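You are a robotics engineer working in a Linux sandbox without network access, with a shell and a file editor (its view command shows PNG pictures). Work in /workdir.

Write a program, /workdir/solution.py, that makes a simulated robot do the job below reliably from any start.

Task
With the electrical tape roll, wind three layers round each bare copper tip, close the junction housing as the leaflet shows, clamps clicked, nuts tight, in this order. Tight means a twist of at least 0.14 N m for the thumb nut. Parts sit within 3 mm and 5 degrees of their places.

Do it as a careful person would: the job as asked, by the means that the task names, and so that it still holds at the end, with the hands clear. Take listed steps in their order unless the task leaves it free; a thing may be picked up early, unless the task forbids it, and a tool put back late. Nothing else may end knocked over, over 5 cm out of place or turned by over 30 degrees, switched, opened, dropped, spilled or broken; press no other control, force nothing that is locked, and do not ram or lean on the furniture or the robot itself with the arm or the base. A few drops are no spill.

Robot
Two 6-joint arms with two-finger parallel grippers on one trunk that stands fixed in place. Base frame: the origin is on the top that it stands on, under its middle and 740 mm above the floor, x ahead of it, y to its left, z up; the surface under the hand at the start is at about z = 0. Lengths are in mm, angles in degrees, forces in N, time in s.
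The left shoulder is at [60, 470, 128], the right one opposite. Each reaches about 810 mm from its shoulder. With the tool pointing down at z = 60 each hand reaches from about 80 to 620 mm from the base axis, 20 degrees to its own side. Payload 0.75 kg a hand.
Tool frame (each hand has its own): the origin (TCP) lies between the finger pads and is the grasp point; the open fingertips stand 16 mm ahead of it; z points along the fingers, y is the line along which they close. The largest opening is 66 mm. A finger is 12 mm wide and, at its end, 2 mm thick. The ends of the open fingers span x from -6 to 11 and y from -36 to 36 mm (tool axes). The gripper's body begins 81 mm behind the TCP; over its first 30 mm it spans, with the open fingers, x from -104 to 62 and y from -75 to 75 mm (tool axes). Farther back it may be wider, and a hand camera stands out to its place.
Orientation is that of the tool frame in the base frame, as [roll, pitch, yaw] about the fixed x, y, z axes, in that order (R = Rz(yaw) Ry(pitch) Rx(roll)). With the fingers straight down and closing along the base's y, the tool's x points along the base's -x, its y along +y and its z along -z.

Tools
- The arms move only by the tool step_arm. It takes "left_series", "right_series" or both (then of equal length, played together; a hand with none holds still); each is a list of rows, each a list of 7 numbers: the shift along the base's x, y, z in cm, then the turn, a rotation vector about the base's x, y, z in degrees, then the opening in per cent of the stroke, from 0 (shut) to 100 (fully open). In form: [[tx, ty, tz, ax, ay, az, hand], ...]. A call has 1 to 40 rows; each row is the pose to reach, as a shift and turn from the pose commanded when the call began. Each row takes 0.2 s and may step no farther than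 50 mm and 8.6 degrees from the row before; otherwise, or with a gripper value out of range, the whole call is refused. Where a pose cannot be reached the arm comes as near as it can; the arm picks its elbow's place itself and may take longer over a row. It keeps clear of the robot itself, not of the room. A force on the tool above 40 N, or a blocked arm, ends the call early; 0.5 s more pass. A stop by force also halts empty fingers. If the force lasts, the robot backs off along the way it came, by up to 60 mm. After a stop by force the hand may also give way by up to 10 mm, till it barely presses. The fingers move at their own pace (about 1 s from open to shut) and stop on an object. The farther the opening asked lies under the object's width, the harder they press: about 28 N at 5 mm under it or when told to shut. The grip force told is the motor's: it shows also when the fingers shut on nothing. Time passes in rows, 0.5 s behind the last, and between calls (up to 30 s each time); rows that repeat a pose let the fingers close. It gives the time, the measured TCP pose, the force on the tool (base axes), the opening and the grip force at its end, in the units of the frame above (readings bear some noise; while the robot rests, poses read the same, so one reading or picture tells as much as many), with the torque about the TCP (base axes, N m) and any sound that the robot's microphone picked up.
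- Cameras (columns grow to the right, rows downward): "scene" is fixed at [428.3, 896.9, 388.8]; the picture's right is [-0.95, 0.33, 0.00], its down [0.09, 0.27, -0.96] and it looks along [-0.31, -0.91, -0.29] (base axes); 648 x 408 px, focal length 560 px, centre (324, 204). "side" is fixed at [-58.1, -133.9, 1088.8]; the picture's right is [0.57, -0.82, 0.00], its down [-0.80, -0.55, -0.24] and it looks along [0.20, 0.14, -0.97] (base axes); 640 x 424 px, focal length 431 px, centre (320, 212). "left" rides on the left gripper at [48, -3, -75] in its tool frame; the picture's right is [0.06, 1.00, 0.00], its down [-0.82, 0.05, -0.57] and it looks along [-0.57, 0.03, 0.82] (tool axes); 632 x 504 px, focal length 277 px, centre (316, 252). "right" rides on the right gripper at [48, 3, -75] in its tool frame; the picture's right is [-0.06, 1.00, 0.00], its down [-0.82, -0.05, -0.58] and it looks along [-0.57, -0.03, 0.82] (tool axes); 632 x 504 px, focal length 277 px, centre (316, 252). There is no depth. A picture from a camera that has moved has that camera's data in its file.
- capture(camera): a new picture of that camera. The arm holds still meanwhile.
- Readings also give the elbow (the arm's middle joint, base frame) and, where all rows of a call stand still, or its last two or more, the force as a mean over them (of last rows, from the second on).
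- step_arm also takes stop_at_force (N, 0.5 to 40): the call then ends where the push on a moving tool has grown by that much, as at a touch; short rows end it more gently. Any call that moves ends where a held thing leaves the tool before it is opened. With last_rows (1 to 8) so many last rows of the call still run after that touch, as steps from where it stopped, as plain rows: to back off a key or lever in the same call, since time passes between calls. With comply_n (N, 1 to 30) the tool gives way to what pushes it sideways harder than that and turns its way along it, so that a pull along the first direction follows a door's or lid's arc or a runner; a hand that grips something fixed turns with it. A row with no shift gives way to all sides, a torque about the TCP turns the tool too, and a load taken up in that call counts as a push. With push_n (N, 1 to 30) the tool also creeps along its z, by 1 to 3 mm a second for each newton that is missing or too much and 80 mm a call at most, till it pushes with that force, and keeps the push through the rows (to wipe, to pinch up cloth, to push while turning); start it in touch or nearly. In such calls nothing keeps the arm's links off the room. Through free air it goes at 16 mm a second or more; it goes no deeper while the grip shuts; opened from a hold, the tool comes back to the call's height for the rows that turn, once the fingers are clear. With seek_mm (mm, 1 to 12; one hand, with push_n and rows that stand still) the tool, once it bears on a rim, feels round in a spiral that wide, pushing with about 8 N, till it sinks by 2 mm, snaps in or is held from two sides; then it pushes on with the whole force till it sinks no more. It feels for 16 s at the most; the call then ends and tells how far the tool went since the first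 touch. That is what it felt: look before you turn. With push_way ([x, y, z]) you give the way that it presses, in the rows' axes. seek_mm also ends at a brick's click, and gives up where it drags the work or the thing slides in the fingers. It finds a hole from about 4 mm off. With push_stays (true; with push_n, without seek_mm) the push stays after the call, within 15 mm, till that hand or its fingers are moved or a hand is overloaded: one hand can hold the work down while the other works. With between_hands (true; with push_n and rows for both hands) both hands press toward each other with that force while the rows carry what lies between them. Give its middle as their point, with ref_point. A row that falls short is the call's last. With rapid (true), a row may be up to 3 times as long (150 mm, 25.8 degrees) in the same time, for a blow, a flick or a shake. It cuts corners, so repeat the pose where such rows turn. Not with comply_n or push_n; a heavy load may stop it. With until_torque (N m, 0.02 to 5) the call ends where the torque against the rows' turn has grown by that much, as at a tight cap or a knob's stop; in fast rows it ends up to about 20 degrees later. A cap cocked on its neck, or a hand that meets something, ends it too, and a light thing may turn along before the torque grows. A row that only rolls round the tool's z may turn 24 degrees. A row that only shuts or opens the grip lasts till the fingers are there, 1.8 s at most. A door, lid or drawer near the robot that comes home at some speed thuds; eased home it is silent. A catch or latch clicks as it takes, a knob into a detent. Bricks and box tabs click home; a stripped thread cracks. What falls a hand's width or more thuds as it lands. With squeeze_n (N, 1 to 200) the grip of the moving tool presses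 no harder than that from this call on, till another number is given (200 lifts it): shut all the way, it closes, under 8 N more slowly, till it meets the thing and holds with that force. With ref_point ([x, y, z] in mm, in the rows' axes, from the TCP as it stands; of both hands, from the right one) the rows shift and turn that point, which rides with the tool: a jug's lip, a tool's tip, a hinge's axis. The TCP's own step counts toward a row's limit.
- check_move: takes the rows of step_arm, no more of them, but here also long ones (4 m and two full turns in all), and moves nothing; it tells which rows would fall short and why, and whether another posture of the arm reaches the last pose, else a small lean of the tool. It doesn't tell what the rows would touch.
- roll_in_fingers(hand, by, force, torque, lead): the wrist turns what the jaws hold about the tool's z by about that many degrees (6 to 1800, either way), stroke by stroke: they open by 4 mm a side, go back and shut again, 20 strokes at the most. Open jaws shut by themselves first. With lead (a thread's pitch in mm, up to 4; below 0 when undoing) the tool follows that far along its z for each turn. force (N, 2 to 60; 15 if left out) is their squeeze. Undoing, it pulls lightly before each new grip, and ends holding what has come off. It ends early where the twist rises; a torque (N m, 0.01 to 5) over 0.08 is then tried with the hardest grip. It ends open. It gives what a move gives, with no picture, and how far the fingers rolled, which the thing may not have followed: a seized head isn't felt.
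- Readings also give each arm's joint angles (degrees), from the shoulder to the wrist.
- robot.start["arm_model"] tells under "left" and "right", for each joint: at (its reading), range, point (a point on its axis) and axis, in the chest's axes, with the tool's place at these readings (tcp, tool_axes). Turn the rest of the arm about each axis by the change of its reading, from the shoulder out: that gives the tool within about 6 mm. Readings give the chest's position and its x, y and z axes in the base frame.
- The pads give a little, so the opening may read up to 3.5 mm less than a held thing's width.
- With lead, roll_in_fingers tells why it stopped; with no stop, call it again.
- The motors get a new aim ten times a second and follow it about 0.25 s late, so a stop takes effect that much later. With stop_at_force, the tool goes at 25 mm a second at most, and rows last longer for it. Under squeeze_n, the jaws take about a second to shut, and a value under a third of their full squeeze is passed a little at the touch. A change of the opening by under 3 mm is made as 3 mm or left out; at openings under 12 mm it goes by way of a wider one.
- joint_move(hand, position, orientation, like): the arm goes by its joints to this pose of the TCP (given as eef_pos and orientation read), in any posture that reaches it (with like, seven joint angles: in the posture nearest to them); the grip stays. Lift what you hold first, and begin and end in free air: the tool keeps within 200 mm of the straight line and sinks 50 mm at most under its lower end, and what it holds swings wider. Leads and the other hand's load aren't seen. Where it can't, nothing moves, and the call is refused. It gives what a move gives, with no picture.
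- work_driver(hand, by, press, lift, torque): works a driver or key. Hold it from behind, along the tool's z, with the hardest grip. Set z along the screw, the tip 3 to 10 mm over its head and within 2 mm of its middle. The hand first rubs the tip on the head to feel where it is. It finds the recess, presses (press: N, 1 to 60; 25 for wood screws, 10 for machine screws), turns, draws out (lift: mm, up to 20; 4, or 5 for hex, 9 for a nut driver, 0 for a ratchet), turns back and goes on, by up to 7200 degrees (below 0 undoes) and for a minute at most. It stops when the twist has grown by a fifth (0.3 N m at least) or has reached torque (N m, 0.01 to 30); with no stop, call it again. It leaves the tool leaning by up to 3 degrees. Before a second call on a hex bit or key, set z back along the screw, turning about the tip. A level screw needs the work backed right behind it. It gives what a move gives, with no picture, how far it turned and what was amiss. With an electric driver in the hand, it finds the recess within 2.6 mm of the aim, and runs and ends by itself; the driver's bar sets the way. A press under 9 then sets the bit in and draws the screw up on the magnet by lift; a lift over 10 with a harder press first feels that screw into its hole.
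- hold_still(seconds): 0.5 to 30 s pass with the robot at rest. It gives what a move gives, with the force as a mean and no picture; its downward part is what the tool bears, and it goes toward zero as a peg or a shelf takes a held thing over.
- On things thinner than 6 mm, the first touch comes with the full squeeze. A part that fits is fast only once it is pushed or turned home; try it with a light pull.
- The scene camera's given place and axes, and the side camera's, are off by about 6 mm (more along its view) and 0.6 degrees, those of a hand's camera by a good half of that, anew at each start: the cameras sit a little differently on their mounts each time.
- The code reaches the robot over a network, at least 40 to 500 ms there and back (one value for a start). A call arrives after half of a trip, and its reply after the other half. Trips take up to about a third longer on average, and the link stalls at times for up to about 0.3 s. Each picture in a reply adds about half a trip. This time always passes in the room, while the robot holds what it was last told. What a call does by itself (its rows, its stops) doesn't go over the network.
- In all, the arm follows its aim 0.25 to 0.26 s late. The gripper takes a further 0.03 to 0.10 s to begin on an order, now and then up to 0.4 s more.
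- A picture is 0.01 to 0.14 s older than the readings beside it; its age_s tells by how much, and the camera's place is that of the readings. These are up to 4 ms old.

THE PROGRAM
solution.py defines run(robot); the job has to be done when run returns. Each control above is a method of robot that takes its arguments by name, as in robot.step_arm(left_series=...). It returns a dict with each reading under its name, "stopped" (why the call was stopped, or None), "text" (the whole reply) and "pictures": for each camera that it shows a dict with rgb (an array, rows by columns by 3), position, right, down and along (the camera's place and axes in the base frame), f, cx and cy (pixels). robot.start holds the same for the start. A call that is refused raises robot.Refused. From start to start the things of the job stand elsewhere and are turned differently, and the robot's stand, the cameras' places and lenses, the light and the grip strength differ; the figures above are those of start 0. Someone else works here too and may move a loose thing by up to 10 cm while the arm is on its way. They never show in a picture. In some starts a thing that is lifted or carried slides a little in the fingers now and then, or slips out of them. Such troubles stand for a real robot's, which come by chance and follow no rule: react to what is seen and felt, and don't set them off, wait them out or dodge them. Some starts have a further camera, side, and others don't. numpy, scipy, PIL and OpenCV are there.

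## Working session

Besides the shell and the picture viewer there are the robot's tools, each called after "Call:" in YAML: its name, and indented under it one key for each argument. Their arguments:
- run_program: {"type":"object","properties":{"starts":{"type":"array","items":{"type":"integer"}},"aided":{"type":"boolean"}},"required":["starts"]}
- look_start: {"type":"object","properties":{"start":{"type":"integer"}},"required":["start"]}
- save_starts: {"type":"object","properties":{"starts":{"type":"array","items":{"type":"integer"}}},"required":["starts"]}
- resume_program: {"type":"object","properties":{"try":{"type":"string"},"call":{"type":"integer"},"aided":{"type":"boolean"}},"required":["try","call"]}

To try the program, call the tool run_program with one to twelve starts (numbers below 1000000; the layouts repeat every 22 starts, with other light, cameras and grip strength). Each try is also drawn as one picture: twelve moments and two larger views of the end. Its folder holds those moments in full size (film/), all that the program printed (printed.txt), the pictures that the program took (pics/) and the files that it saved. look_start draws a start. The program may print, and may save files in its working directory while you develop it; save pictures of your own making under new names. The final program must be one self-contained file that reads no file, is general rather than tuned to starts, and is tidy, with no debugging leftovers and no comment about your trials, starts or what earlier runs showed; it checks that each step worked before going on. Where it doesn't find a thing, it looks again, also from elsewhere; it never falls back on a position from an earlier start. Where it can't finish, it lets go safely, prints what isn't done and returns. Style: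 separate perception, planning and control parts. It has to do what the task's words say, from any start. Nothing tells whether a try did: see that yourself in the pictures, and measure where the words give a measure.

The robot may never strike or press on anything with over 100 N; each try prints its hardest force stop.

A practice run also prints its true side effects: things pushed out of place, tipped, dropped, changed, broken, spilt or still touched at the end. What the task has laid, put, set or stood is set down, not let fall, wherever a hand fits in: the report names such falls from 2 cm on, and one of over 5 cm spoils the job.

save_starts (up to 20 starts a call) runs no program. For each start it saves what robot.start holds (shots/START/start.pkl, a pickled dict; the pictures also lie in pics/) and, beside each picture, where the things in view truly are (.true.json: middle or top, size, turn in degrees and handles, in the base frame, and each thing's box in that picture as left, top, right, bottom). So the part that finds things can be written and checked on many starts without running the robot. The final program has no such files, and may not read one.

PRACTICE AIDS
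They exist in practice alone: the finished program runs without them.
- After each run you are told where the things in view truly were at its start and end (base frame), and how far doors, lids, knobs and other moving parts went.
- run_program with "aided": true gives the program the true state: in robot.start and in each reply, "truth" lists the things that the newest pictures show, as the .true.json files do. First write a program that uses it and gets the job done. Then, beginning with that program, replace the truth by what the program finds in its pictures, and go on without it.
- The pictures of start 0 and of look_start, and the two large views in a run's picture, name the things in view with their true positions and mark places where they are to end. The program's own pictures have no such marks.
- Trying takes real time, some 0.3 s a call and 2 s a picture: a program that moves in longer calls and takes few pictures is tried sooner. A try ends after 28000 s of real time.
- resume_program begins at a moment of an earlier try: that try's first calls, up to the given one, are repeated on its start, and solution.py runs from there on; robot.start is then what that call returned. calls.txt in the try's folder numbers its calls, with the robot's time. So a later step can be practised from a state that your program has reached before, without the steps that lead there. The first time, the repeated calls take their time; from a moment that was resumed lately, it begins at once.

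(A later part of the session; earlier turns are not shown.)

```bash
cd /workdir; ls; ls dev runs; cat dev/base0.py; cat dev/fric.py; cat tools.py
```

```text
dev
pics
runs
shots
solution.py
start0
tools.py
dev:
P4.pkl
P4g.pkl
ba.py
base0.py
fing.pkl
fing.py
fric.py
geo.py
kin.pkl
kin.py
kin2.py
kin3.py
tri.py

runs:
003_start0
004_start0
005_start0
005_start4
005_start9
import numpy as np, pickle, time
from scipy.spatial.transform import Rotation as Rot
def rpy(a): return Rot.from_euler('xyz',a,degrees=True).as_matrix()
def rv(v): return Rot.from_rotvec(np.radians(v)).as_matrix()
def tov(R): return np.degrees(Rot.from_matrix(R).as_rotvec())
DOWN=np.diag([-1.,1,-1])
def down(yaw=0,pitch=0,roll=0): return rv([0,0,yaw])@rv([0,pitch,0])@rv([roll,0,0])@DOWN
LOG=[];MV=[]
class Arm:
    def __init__(s,robot,h):
        s.r=robot;s.h=h;s.last=robot.start
        s.p=np.array(s.last[h+'_eef_pos'],float);s.R=rpy(s.last[h+'_orientation']);s.g=100
    def pose(s): return np.array(s.last[s.h+'_eef_pos'],float),rpy(s.last[s.h+'_orientation'])
    def move(s,p,R=None,g=None,step=30,hold=1,**kw):
        p=np.array(p,float);R=s.R if R is None else R; g=s.g if g is None else g
        d=p-s.p;w=tov(R@s.R.T)
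        n=int(max(1,np.ceil(np.linalg.norm(d)/step),np.ceil(np.linalg.norm(w)/8)))
        rows=[[*(d*k/n/10),*(w*k/n),g] for k in range(1,n+1)]
        rows+=[rows[-1]]*hold
        rows=[[float(x) for x in r] for r in rows]
        s.last=s.r.step_arm(**{s.h+'_series':rows},**kw)
        s.p=p;s.R=R;s.g=g
        pm,Rm=s.pose()
        MV.append((s.h,p,R,{k:v for k,v in s.last.items() if k.startswith(s.h) or k=='clock'}))
        if s.last['stopped']: print(s.h,p,s.last['stopped'])
        return s.last
    def cap(s,c=None):
        r=s.r.capture(camera=c or s.h); r['read']={k:v for k,v in s.last.items() if k not in('pictures','text','truth')}; r['cmd']=(s.p,s.R); LOG.append(r); return r
import sys; sys.path.insert(0,'dev')
from geo import *
np.set_printoptions(suppress=True,linewidth=170)
L1,L2,L3=305.94,300.,199.7
def Ry(a): return rv([0,a,0])
def Rz(a): return rv([0,0,a])
def ik(S,p,R):
    w=p-L3*R[:,2]-S;t=np.degrees(np.arctan2(w[1],w[0]));r=np.hypot(w[0],w[1]);d=np.linalg.norm(w)
    b=np.degrees(np.arccos(np.clip((d*d-L1*L1-L2*L2)/(2*L1*L2),-1,1)));a=np.degrees(np.arctan2(r,w[2])-np.arctan2(L2*np.sin(np.radians(b)),L1+L2*np.cos(np.radians(b))))
    M=(Rz(t)@Ry(a+b)).T@R
    return np.r_[t,a,b,Rot.from_matrix(M).as_euler('ZYZ',degrees=True)]
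def fk(S,q):
    A=Rz(q[0]);B=A@Ry(q[1]);C=B@Ry(q[2]);D=C@Rz(q[3]);E=D@Ry(q[4]);R=E@Rz(q[5])
    e=S+L1*B[:,2];w=e+L2*C[:,2];p=w+L3*R[:,2]
    ax=np.array([[0,0,1],A[:,1],A[:,1],C[:,2],D[:,1],R[:,2]]);pt=np.array([S,S,e,w,w,w])
    return p,R,ax,pt
def jac(S,q):
    p,R,ax,pt=fk(S,q);return np.vstack([np.cross(ax,p-pt).T*np.pi/180,ax.T])
def grav(S,q):
    p,R,ax,pt=fk(S,q);com=[((pt[1]+pt[2])/2,.8,1),((pt[2]+pt[3])/2,.75,2),(pt[3]+R[:,2]*80,.9,5)]
    return np.array([sum(np.dot(ax[i],np.cross(c-pt[i],[0,0,-9.81*m])) for c,m,l in com if l>=i) for i in range(6)])/1000
if __name__=='__main__':
 for s in(0,4,9):
  MV,hy,am=pickle.load(open(f'runs/005_start{s}/mv.pkl','rb'))
  for hand,sg in(('left',1),('right',-1)):
    S=np.array([60,470*sg,128.]);prev=None;A=[];y=[];W=[];TT=[]
    for m in MV:
        if isinstance(m,str) or m[0]!=hand: continue
        h,p,R,rd=m;pm=np.array(rd[h+'_eef_pos']);Rm=Rot.from_euler('xyz',rd[h+'_orientation'],degrees=True).as_matrix()
        q=ik(S,pm,Rm);qc=ik(S,p,R);J=jac(S,q);Ji=np.linalg.inv(J);g=grav(S,q)
        tau=J.T@np.r_[np.array(rd[h+'_ft_force'])/1000*180/np.pi,rd[h+'_moment']]
        if prev is not None and np.abs(q-qc).max()<6:
            d=q-prev
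            for i in range(6):
                if abs(d[i])>.35:
                    r=np.zeros(30);r[:6]=Ji[i];r[6+i]=g[i];r[12+i]=-np.sign(d[i]);r[18+i]=-np.sign(d[i])*abs(g[i]);r[24+i]=1;A.append(r);y.append(q[i]-qc[i]);W.append(i)
            TT.append((q-qc,tau,Ji))
        prev=q
    A=np.array(A);y=np.array(y);W=np.array(W);pr=np.r_[[.01]*3,[.03]*3,[.5]*6,[.01]*6,[1]*6,[1]*6]
    w=np.ones(len(y))
    for _ in range(5):
        x=np.linalg.solve(A.T@(A*w[:,None])+np.diag(pr**2),A.T@(w*y));r=y-A@x;w=1/(1+(r/.2)**2)
    print(s,hand,'off',np.round(x[:6],1),'g',np.round(x[6:12],2),'\n   band',np.round(x[12:18],2),'load',np.round(x[18:24],2),'c',np.round(x[24:],2),'\n   res',[round(float(1.48*np.median(np.abs(r[W==i]))),2) for i in range(6)])
    l=np.array([t[0]-t[2]@x[:6] for t in TT]);T=np.array([t[1] for t in TT]);o=[]
    for i in range(6):
        k=np.polyfit(l[:,i],T[:,i],1);o.append((round(float(k[0]),3),round(float(k[1]),2),round(float(np.std(T[:,i]-np.polyval(k,l[:,i]))/abs(k[0])),2)))
    print('   stiff',o)
import pickle, json, numpy as np, cv2
from PIL import Image
def load(s): return pickle.load(open(f'/workdir/shots/{s}/start.pkl','rb'))
def truth(s,c='scene'): return json.load(open(f'/workdir/shots/{s}/pics/000_{c}.true.json'))['things']
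def montage(ims,cols,out,scale=1.0):
    ims=[cv2.resize(i,None,fx=scale,fy=scale,interpolation=cv2.INTER_AREA if scale<1 else cv2.INTER_CUBIC) for i in ims]
    h=max(i.shape[0] for i in ims); w=max(i.shape[1] for i in ims)
    rows=(len(ims)+cols-1)//cols
    M=np.zeros((rows*h,cols*w,3),np.uint8)
    for k,i in enumerate(ims):
        M[(k//cols)*h:(k//cols)*h+i.shape[0],(k%cols)*w:(k%cols)*w+i.shape[1]]=i
    Image.fromarray(M).save(out)
def crop(im,x0,y0,x1,y1,z=4,gamma=1.0,grid=0):
    c=im[max(y0,0):y1,max(x0,0):x1]
    if gamma!=1: c=(255*(c/255.)**gamma).astype(np.uint8)
    c=cv2.resize(c,None,fx=z,fy=z,interpolation=cv2.INTER_CUBIC)
    if grid:
        for x in range((x0//grid+1)*grid,x1,grid):
            cv2.line(c,(int((x-x0+.5)*z),0),(int((x-x0+.5)*z),8),(255,255,0),1); cv2.putText(c,str(x),(int((x-x0)*z)-10,20),0,0.4,(255,255,0),1)
        for y in range((y0//grid+1)*grid,y1,grid):
            cv2.line(c,(0,int((y-y0+.5)*z)),(8,int((y-y0+.5)*z)),(255,255,0),1); cv2.putText(c,str(y),(10,int((y-y0)*z)+5),0,0.4,(255,255,0),1)
    return c
def pics(f):
    L=pickle.load(open(f,'rb'))
    return [dict(list(r['pictures'].values())[0],cam=list(r['pictures'])[0]) for r in L]
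```

```bash
cd /workdir; cat dev/geo.py; cat dev/fing.py; cat dev/kin3.py; cat solution.py
```

```text
import sys; sys.path.insert(0,'/workdir')
from tools import *
from scipy.spatial.transform import Rotation as Rot
from scipy.ndimage import map_coordinates, gaussian_filter1d
from scipy.optimize import least_squares
def rv(v): return Rot.from_rotvec(np.radians(v)).as_matrix()
def tov(R): return np.degrees(Rot.from_matrix(R).as_rotvec())
def camR(p):
    R=np.column_stack([p['right'],p['down'],p['along']]); u,_,v=np.linalg.svd(R); return u@v
def proj(X,c,R,p,f=None):
    Y=(X-c)@R; f=f or p['f']
    return np.stack([f*Y[...,0]/Y[...,2]+p['cx']-.5,f*Y[...,1]/Y[...,2]+p['cy']-.5],-1),Y[...,2]
def hidden(X,c,boxes,eps=0.6):
    d=c-X; L=np.linalg.norm(d,axis=1,keepdims=True); d=d/L; h=np.zeros(len(X),bool)
    for lo,hi in boxes:
        lo=np.array(lo)+.15;hi=np.array(hi)-.15
        with np.errstate(all='ignore'):
            a=(lo-X)/d;b=(hi-X)/d
        t0=np.minimum(a,b).max(1);t1=np.maximum(a,b).min(1)
        h|=(t1>np.maximum(t0,0))
    return h
G0=dict(bx=60.,by=162.5,bz=12.,ox=40.,oy=75.,oz=46.,ix=37.,iy=72.)
def hmodel(g,n=40):
    E=[]
    def rect(x,y,z,kind):
        c=[(x,y,z),(-x,y,z),(-x,-y,z),(x,-y,z)]
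        for i in range(4): E.append((np.array(c[i]),np.array(c[(i+1)%4]),kind))
    rect(g['bx'],g['by'],g['bz'],'bt');rect(g['bx'],g['by'],0,'bb')
    rect(g['ox'],g['oy'],g['oz'],'ot');rect(g['ox'],g['oy'],g['bz'],'ob');rect(g['ix'],g['iy'],g['oz'],'it')
    P=[];T=[];K=[]
    for a,b,k in E:
        t=(np.arange(n)+.5)/n; P.append(a+np.outer(t,b-a));T.append(np.tile((b-a)/np.linalg.norm(b-a),(n,1)));K+=[k]*n
    return np.vstack(P),np.vstack(T),np.array(K)
def hboxes(g):
    return [((-g['bx'],-g['by'],0),(g['bx'],g['by'],g['bz'])),((-g['ox'],-g['oy'],0),(-g['ix'],g['oy'],g['oz'])),((g['ix'],-g['oy'],0),(g['ox'],g['oy'],g['oz'])),((-g['ox'],-g['oy'],0),(g['ox'],-g['iy'],g['oz'])),((-g['ox'],g['iy'],0),(g['ox'],g['oy'],g['oz']))]
def fingermask(rgb):
    g=cv2.GaussianBlur(rgb.max(2),(0,0),1.5); m=(g<52).astype(np.uint8); m[:190]=0
    m=cv2.morphologyEx(m,cv2.MORPH_OPEN,np.ones((7,7),np.uint8))
    n,l=cv2.connectedComponents(m); ids=set(l[-1])|set(l[300:,0])|set(l[300:,-1]); ids-={0}
    return cv2.dilate(np.isin(l,list(ids)).astype(np.uint8),np.ones((9,9),np.uint8))>0
def samp(im,uv):
    return cv2.remap(im,uv[...,0].astype(np.float32),uv[...,1].astype(np.float32),cv2.INTER_LINEAR,borderMode=cv2.BORDER_REPLICATE)
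def match(p,c,R,P,T,K,boxes,rng,coarse):
    uv,z=proj(P,c,R,p);uv2,_=proj(P+T*.1,c,R,p);t=uv2-uv;t/=np.linalg.norm(t,axis=1,keepdims=True);n=np.stack([-t[:,1],t[:,0]],1)
    H,W=p['rgb'].shape[:2]
    ok=(z>20)&(uv[:,0]>4)&(uv[:,0]<W-5)&(uv[:,1]>4)&(uv[:,1]<H-5)&~hidden(P,c,boxes)
    if 'fm' not in p:
        p['fm']=fingermask(p['rgb']).astype(np.float32);I=cv2.GaussianBlur(p['rgb'].astype(np.float32),(0,0),.6);p['I']=I
        w=np.log(I[...,0]+8)-np.log(I[...,1]+8);p['w']=1/(1+np.exp(-(w-.16)/.04))
    ok&=samp(p['fm'],uv[None])[0]<.1
    s=np.arange(-rng,rng+.01,.5)
    pts=uv[:,None]+s[None,:,None]*n[:,None]
    if coarse:
        inward=P.copy();inward[:,:2]*=.95
        sg=np.sign(((proj(inward,c,R,p)[0]-uv)*n).sum(1))
        # board silhouette only
        out=P.copy();out[:,:2]+=np.sign(P[:,:2])*(np.abs(T[:,:2])<.5)*3
        facing=((c-P)[:,:2]*(out-P)[:,:2]).sum(1)>0
        ok&=((K=='bt')&~facing)|((K=='bb')&facing)
        pr=gaussian_filter1d(samp(p['w'],pts),4,axis=1,order=1)*sg[:,None]*(samp(p['fm'],pts)<.1)
        thr=.04
    else:
        pr=sum(samp(p['I'],pts+t[:,None]*k) for k in(-1,0,1))/3
        pr=np.linalg.norm(gaussian_filter1d(pr,1.2,axis=1,order=1),axis=2);thr=1.5
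    j=pr[:,1:-1].argmax(1)+1;i=np.arange(len(P));a,b,d=pr[i,j-1],pr[i,j],pr[i,j+1]
    ok&=(b>=a)&(b>=d)&(b>thr)
    off=s[j]+.25*(a-d)/np.minimum(a-2*b+d,-1e-6)
    return ok,uv+off[:,None]*n,n
def fit(p,c,R,g,stages=((45,1),(30,1),(15,1),(8,1),(5,0),(3,0),(2,0))):
    P,T,K=hmodel(g);c0=c.copy();R0=R.copy();x=np.zeros(6)
    for rng,co in stages:
        ok,q,n=match(p,c,R,P,T,K,hboxes(g),rng,co)
        def res(x): return np.r_[((proj(P[ok],c0+x[:3],rv(x[3:])@R0,p)[0]-q[ok])*n[ok]).sum(1),x[:3]/8,x[3:]/4]
        x=least_squares(res,x,loss='cauchy',f_scale=max(rng/6,.4)).x;c=c0+x[:3];R=rv(x[3:])@R0
    r=res(x)[:-6]
    return c,R,ok.sum(),np.median(np.abs(r))
def overlay(p,c,R,P,boxes=(),col=(0,255,255),z=1):
    im=cv2.resize(p['rgb'],None,fx=z,fy=z,interpolation=cv2.INTER_CUBIC);uv,d=proj(P,c,R,p)
    for u in uv[(d>10)&~hidden(P,c,boxes)]:
        if np.abs(u).max()<3000: cv2.circle(im,(int(((u[0]+.5)*z-.5)*16),int(((u[1]+.5)*z-.5)*16)),12,col,-1,cv2.LINE_AA,4)
    return im
def rect(p,c,R,z,x0,x1,y0,y1,s=6,T=np.eye(3),o=np.zeros(3),gamma=1,tick=10):
    xs,ys=np.meshgrid(np.arange(x0,x1,1/s),np.arange(y0,y1,1/s));X=np.stack([xs,ys,0*xs+z],-1)@T.T+o
    im=cv2.remap((255*(p['rgb']/255.)**gamma).astype(np.uint8),*proj(X,c,R,p)[0].astype(np.float32).transpose(2,0,1),cv2.INTER_CUBIC)
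    for v in range(int(np.ceil(x0/tick))*tick,x1,tick): k=int((v-x0)*s);cv2.line(im,(k,0),(k,10),(0,255,255));cv2.putText(im,str(v),(k-8,22),0,.4,(0,255,255))
    for v in range(int(np.ceil(y0/tick))*tick,y1,tick): k=int((v-y0)*s);cv2.line(im,(0,k),(10,k),(0,255,255));cv2.putText(im,str(v),(12,k+4),0,.4,(0,255,255))
    return im
import sys; sys.path.insert(0,'dev')
from geo import *
from scipy.sparse import lil_matrix
from scipy.optimize._numdiff import approx_derivative
V=[]
for s in range(22):
    st=load(s)
    for h in('left','right'):
        p=dict(st['pictures'][h]);Rt=Rot.from_euler('xyz',st[h+'_orientation'],degrees=True).as_matrix()
        p.update(c0=Rt.T@(p['position']-st[h+'_eef_pos']),R0=Rt.T@camR(p),gap=st[h+'_finger_gap'],h=h,id=len(V));V.append(p)
nom={h:(np.mean([p['c0'] for p in V if p['h']==h],0),Rot.from_matrix([p['R0'] for p in V if p['h']==h]).mean().as_matrix()) for h in('left','right')}
for p in V: p['c0'],p['R0']=nom[p['h']]
for s in(0,4,9):
    L=pickle.load(open(f'runs/005_start{s}/log.pkl','rb'))
    for k in(0,1,2,3,26,27,28,29):
        h=list(L[k]['pictures'])[0];p=dict(L[k]['pictures'][h]);rd=L[k]['read']
        Rt=Rot.from_euler('xyz',rd[h+'_orientation'],degrees=True).as_matrix()
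        if 0: print(h,rd[h+'_finger_gap'],np.round(Rt.T@(p['position']-rd[h+'_eef_pos']),1))
        p.update(c0=nom[h][0],R0=nom[h][1],gap=rd[h+'_finger_gap'],h=h,id=2*s+(h=='right'),free=k%26>0);V.append(p)
p=V[0]
def back(u,v,y):
    c=p['c0']+[4.4,.1,-3.5];d=p['R0']@[(u-315.5)/p['f'],(v-251.5)/p['f'],1];X=c+d*(-y-33.05-c[1])/d[1];return np.array([X[0],-X[1]-33.05,X[2]])
LN=np.array([[[9.02, 2.15, 16.19], [18.83, 23.4, -32.53]], [[8.41, -0.04, 16.25], [0.67, -0.11, 16.13]], [[-1.72, 0.21, 13.39], [-23.87, 6.42, -47.23]], [[6.67, 7.52, -33.55], [11.64, 7.26, -44.64]], [[9.56, 7.82, -55.06], [-2.98, 7.44, -55.24]]]);_=np.array([[back(217,198,2.3),back(30,249,23)],[back(222.7,200,.2),back(225.3,219,.2)],[back(223.5,226,.4),back(140,430,6)],
 [back(96,318.5,15),back(38,326,17)],[back(15,363,15),back(55,399,15)]])
print(np.round(LN,1).tolist());NL=len(LN)
n=14;t=(np.arange(n)+.5)/n
def model(LN,gap):
    X=(LN[:,:1]+t[None,:,None]*(LN[:,1:]-LN[:,:1])).reshape(-1,3)+[0,gap/2,0];T=np.repeat(LN[:,1]-LN[:,0],n,0);T/=np.linalg.norm(T,axis=1,keepdims=True)
    return np.vstack([X,X*[1,-1,1]]),np.vstack([T,T*[1,-1,1]])
pol=np.repeat([-1,1,1,1,-1],n)*-1.;pol=None
def mt(p,c,R,X,T,rng):
    global pol
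    uv,z=proj(X,c,R,p);tt=proj(X+T*.1,c,R,p)[0]-uv;tt/=np.linalg.norm(tt,axis=1,keepdims=True);nn=np.stack([-tt[:,1],tt[:,0]],1)
    if 'L' not in p: p['L']=cv2.GaussianBlur(p['rgb'].astype(np.float32).mean(2),(0,0),.7)
    s=np.arange(-rng,rng+.01,.5);Ls=samp(p['L'],uv[:,None]+s[None,:,None]*nn[:,None]);pr=gaussian_filter1d(Ls,1.2,axis=1,order=1)
    if pol is None: pol=np.array([1,-1,-1,-1,-1.])*np.sign(pr.sum(1).reshape(-1,n).sum(1))[NL];print(np.round(pr.sum(1).reshape(-1,n).sum(1)));pol=np.sign(pr.sum(1).reshape(-1,n).sum(1))[NL:];pol=np.repeat(np.r_[-pol,pol],n);print(pol[::n])
    pr*=pol[:,None];pr2=pr*(Ls<np.roll(Ls,0)+1)/(Ls+10)**1.5 if rng>4 else pr
    j=pr2[:,1:-1].argmax(1)+1;i=np.arange(len(X));a,b,d=pr[i,j-1],pr[i,j],pr[i,j+1]
    ok=(b>2)&(uv[:,0]>3)&(uv[:,0]<628)&(uv[:,1]<500)
    if p.get('free'): ok&=np.tile(np.repeat([1,1,1,0,0],n),2)>0;ok&=~np.tile(np.r_[t>.5,np.zeros(4*n,bool)],2)
    if rng>=10: ok&=np.tile(np.repeat([1,0,1,0,0],n),2)>0
    ok&=np.tile(np.repeat([1,1,1,0,1],n),2)>0
    if rng<=4: ok&=(b>=a)&(b>=d)
    off=s[j]+np.clip(.25*(a-d)/np.minimum(a-2*b+d,-1e-6),-.5,.5)
    return ok,uv+off[:,None]*nn,nn
Y=np.zeros((44,6));Y[0,:3]=[4.4,.1,-3.5]
def cam(p,Y): y=Y[p['id']];return p['c0']+y[:3],rv(y[3:])@p['R0']
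L0=LN.copy();m=NL*6
for it,rng in enumerate((4,30,30,20,10,8,8,6,4,3,3,2)):
    M=[mt(p,*cam(p,Y),*model(LN,p['gap']),rng) for p in V]
    if it==0: continue
    def res(x):
        L=x[:m].reshape(NL,2,3);Y=x[m:].reshape(44,6);o=[]
        for p,(ok,q,nn) in zip(V,M):
            o.append(((proj(model(L,p['gap'])[0][ok],*cam(p,Y),p)[0]-q[ok])*nn[ok]).sum(1))
        al=L0[:,1]-L0[:,0];al/=np.linalg.norm(al,axis=1,keepdims=True)
        return np.concatenate(o+[(Y/[3,3,3,.4,.4,.4]).ravel()*.5,((L-L0)+20*((L-L0)*al[:,None]).sum(2,keepdims=True)*al[:,None]).ravel()*(.1 if it>2 else 3)])
    x=np.r_[LN.ravel(),Y.ravel()]
    S=lil_matrix((len(res(x)),len(x)));r=0
    for p,mm in zip(V,M): k=mm[0].sum();S[r:r+k,:m]=1;S[r:r+k,m+6*p['id']:m+6+6*p['id']]=1;r+=k
    for j in range(264): S[r+j,m+j]=1
    for j in range(m): S[r+264+j,j//3*3:j//3*3+3]=1
    for _ in range(6):
        f=res(x);J=approx_derivative(res,x,sparsity=S,method='2-point',abs_step=1e-4).toarray();w=np.ones(len(f));w[:r]=1/(1+(f[:r]/max(.4,rng/6))**2)
        x=x-np.linalg.solve(J.T@(J*w[:,None]),J.T@(w*f))
    LN=x[:m].reshape(NL,2,3);Y=x[m:].reshape(44,6);print(rng,np.median(np.abs(f[:r])),r)
print(np.round(LN,2).tolist());print(Y.mean(0),Y.std(0));print(np.round(np.abs(Y).max(0),2))
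pickle.dump((LN,Y,nom),open('dev/fing.pkl','wb'))
montage([overlay(p,*cam(p,Y),model(LN,p['gap'])[0])[170:] for p in (V[3],V[11],V[17],V[46])],2,'pics/m1.png')
import sys; sys.path.insert(0,'dev')
from kin2 import *
def skew(v): return np.array([[0,-v[2],v[1]],[v[2],0,-v[0]],[-v[1],v[0],0]])
def feats(d,use):
    am=d['am'];q=ik(am,d['q'][J6],d['p'],d['R']);p,R,ax,pt=fk(am,q);J=jac(am,q);k=np.pi/180;F=[]
    if 'j' in use: F.append(J*2)
    if 'b' in use:
        B=np.eye(6);B[:3,3:]=-skew(p-(pt[0]-[0,0,80]))*k;F.append(B*[4,4,3,1,1,1])
    if 't' in use:
        B=np.zeros((6,6));B[:3,:3]=R;B[3:,3:]=R;F.append(B*[1.5,1.5,1.5,.7,.7,.7])
    if 'T' in use:
        B=np.eye(6);F.append(B*[5,5,5,3,3,3])
    com=[((pt[1]+pt[2])/2,1,1),(pt[3],.9,2),((pt[5]+p)/2*.5+pt[5]*.5,.9,5)]
    tau=np.array([sum(np.dot(ax[i],np.cross(c-pt[i],[0,0,-9.81*m])) for c,m,l in com if l>=i) for i in range(6)])/1000
    if 'g' in use: F.append(J*tau*np.array([0,.3,.5,2,2,2]))
    if 'l' in use:
        qc=ik(am,q,*d['cmd']);F.append(J*(q-qc)*.3)
    if 'f' in use:
        t=J.T@np.r_[np.array(d['F'])/1000/k,d['M']];F.append(J*t*np.array([.1,.1,.1,.3,.3,.3]))
    if 's' in use: F+= [J*np.sin(q*k)*.7,J*np.cos(q*k)*.7]
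    if 'S' in use: F+= [J*np.sin(2*q*k)*.3,J*np.cos(2*q*k)*.3]
    if 'L' in use:
        F.append(np.array([np.r_[(b-a)/np.linalg.norm(b-a),0,0,0] for a,b in((pt[1],pt[2]),(pt[2],pt[4]))]).T*2)
    if 'G' in use: F.append(J*np.tanh(tau/.05)*.5)
    return np.hstack(F)
sd=np.array([.6,.6,.6,.15,.15,.15])
for use in('j','T','jb','jt','jT','jg','jgG','jbt','jbtg','jbtgl','jbtgf','jbtgL','jbtgs','jbtgsS','jbtgsSG','jbtgsSGlfL'):
    out=[];W=[]
    for key,L in D.items():
        L=[d for d in L if d['n']>250 and d['e']<.29]
        A=np.array([feats(d,use)/sd[:,None] for d in L]);y=np.array([np.r_[d['pT']-d['p'],tov(d['RT']@d['R'].T)]/sd for d in L]);E=[]
        for i in range(len(L)):
            a=np.delete(A,i,0).reshape(-1,A.shape[2]);b=np.delete(y,i,0).ravel();w=np.linalg.solve(a.T@a+np.eye(a.shape[1]),a.T@b);E.append((y[i]-A[i]@w)*sd)
        out.append(np.array(E));W.append(w)
    E=np.vstack(out);print(use,np.round(np.sqrt((E**2).mean(0)),2),np.round(np.median(np.abs(E),0),2))
    if use in('jbtg',): print(np.round(W,1))
import numpy as np, pickle, time
from scipy.spatial.transform import Rotation as Rot
def rpy(a): return Rot.from_euler('xyz',a,degrees=True).as_matrix()
def rv(v): return Rot.from_rotvec(np.radians(v)).as_matrix()
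def tov(R): return np.degrees(Rot.from_matrix(R).as_rotvec())
DOWN=np.diag([-1.,1,-1])
def down(yaw=0,pitch=0,roll=0): return rv([0,0,yaw])@rv([0,pitch,0])@rv([roll,0,0])@DOWN
LOG=[];MV=[]
class Arm:
    def __init__(s,robot,h):
        s.r=robot;s.h=h;s.last=robot.start
        s.p=np.array(s.last[h+'_eef_pos'],float);s.R=rpy(s.last[h+'_orientation']);s.g=100
    def pose(s): return np.array(s.last[s.h+'_eef_pos'],float),rpy(s.last[s.h+'_orientation'])
    def move(s,p,R=None,g=None,step=30,hold=1,**kw):
        p=np.array(p,float);R=s.R if R is None else R; g=s.g if g is None else g
        d=p-s.p;w=tov(R@s.R.T)
        n=int(max(1,np.ceil(np.linalg.norm(d)/step),np.ceil(np.linalg.norm(w)/8)))
        rows=[[*(d*k/n/10),*(w*k/n),g] for k in range(1,n+1)]
        rows+=[rows[-1]]*hold
        rows=[[float(x) for x in r] for r in rows]
        s.last=s.r.step_arm(**{s.h+'_series':rows},**kw)
        s.p=p;s.R=R;s.g=g
        pm,Rm=s.pose()
        MV.append((s.h,p,R,{k:v for k,v in s.last.items() if k.startswith(s.h) or k=='clock'}))
        if s.last['stopped']: print(s.h,p,s.last['stopped'])
        return s.last
    def cap(s,c=None):
        r=s.r.capture(camera=c or s.h); r['read']={k:v for k,v in s.last.items() if k not in('pictures','text','truth')}; r['cmd']=(s.p,s.R); LOG.append(r); return r
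def run(robot):
    L=Arm(robot,'left');R=Arm(robot,'right')
    tr=robot.start['truth']; tr=tr if isinstance(tr,list) else tr['things']
    hy=[t for t in tr if t['name']=='junction housing'][0]['centre'][1]
    rng=np.random.default_rng(1)
    R.move([230,-330,220],down(0,0));L.move([230,330,220],down(0,0))
    for A,sg in((L,1),(R,-1)):
        A.move([150,sg*300,130],down(0,20))
        for g in(100,75,50,25,0):
            A.move(A.p,g=g,hold=6);A.cap()
        A.move([200,sg*280,200],down(0,0),g=100)
        for k in range(16):
            yaw=rng.uniform(-110,20)*sg;pitch=rng.uniform(-20,20);roll=rng.uniform(-12,12);z=rng.uniform(145,230)
            Rr=down(yaw,pitch,roll);look=Rr@np.array([-.25,0,1.]);cam=np.array([180,hy+sg*rng.uniform(20,100),20])-look*(z+55)/-look[2]
            p=cam-Rr@np.array([48,0,-75.]);p[0]=np.clip(p[0],130,270)
            A.move(p,Rr);A.cap()
        for p,o in(([260,sg*250+hy,90],(-70*sg,-15)),([100,sg*260+hy,90],(-60*sg,-15)),([180,sg*260+hy,70],(-90*sg,-35)),([120,sg*240+hy,100],(0,0,-sg*0)),([180,sg*140+hy,70],(-90*sg,0))):
            A.move([A.p[0],A.p[1],150]) if A.p[2]>120 else 0
            A.move([p[0],p[1],A.p[2]],down(*o));A.move(p);A.cap()
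        MV.append('fr')
        p0=np.array([180,sg*150+hy,80.]);A.move(p0)
        for ax in range(3):
            for d in(2,4,6,8,10,14,10,6,2,-2,-6,-10,-14,-10,-6,-2,2,0):
                q=p0.copy();q[ax]+=d;A.move(q,hold=0)
        MV.append('end')
        A.move([180,sg*160+hy,160]);A.move([230,sg*330,220],down(0,0))
    pickle.dump(LOG,open('log.pkl','wb'));pickle.dump((MV,hy,robot.start['arm_model']),open('mv.pkl','wb'))
```

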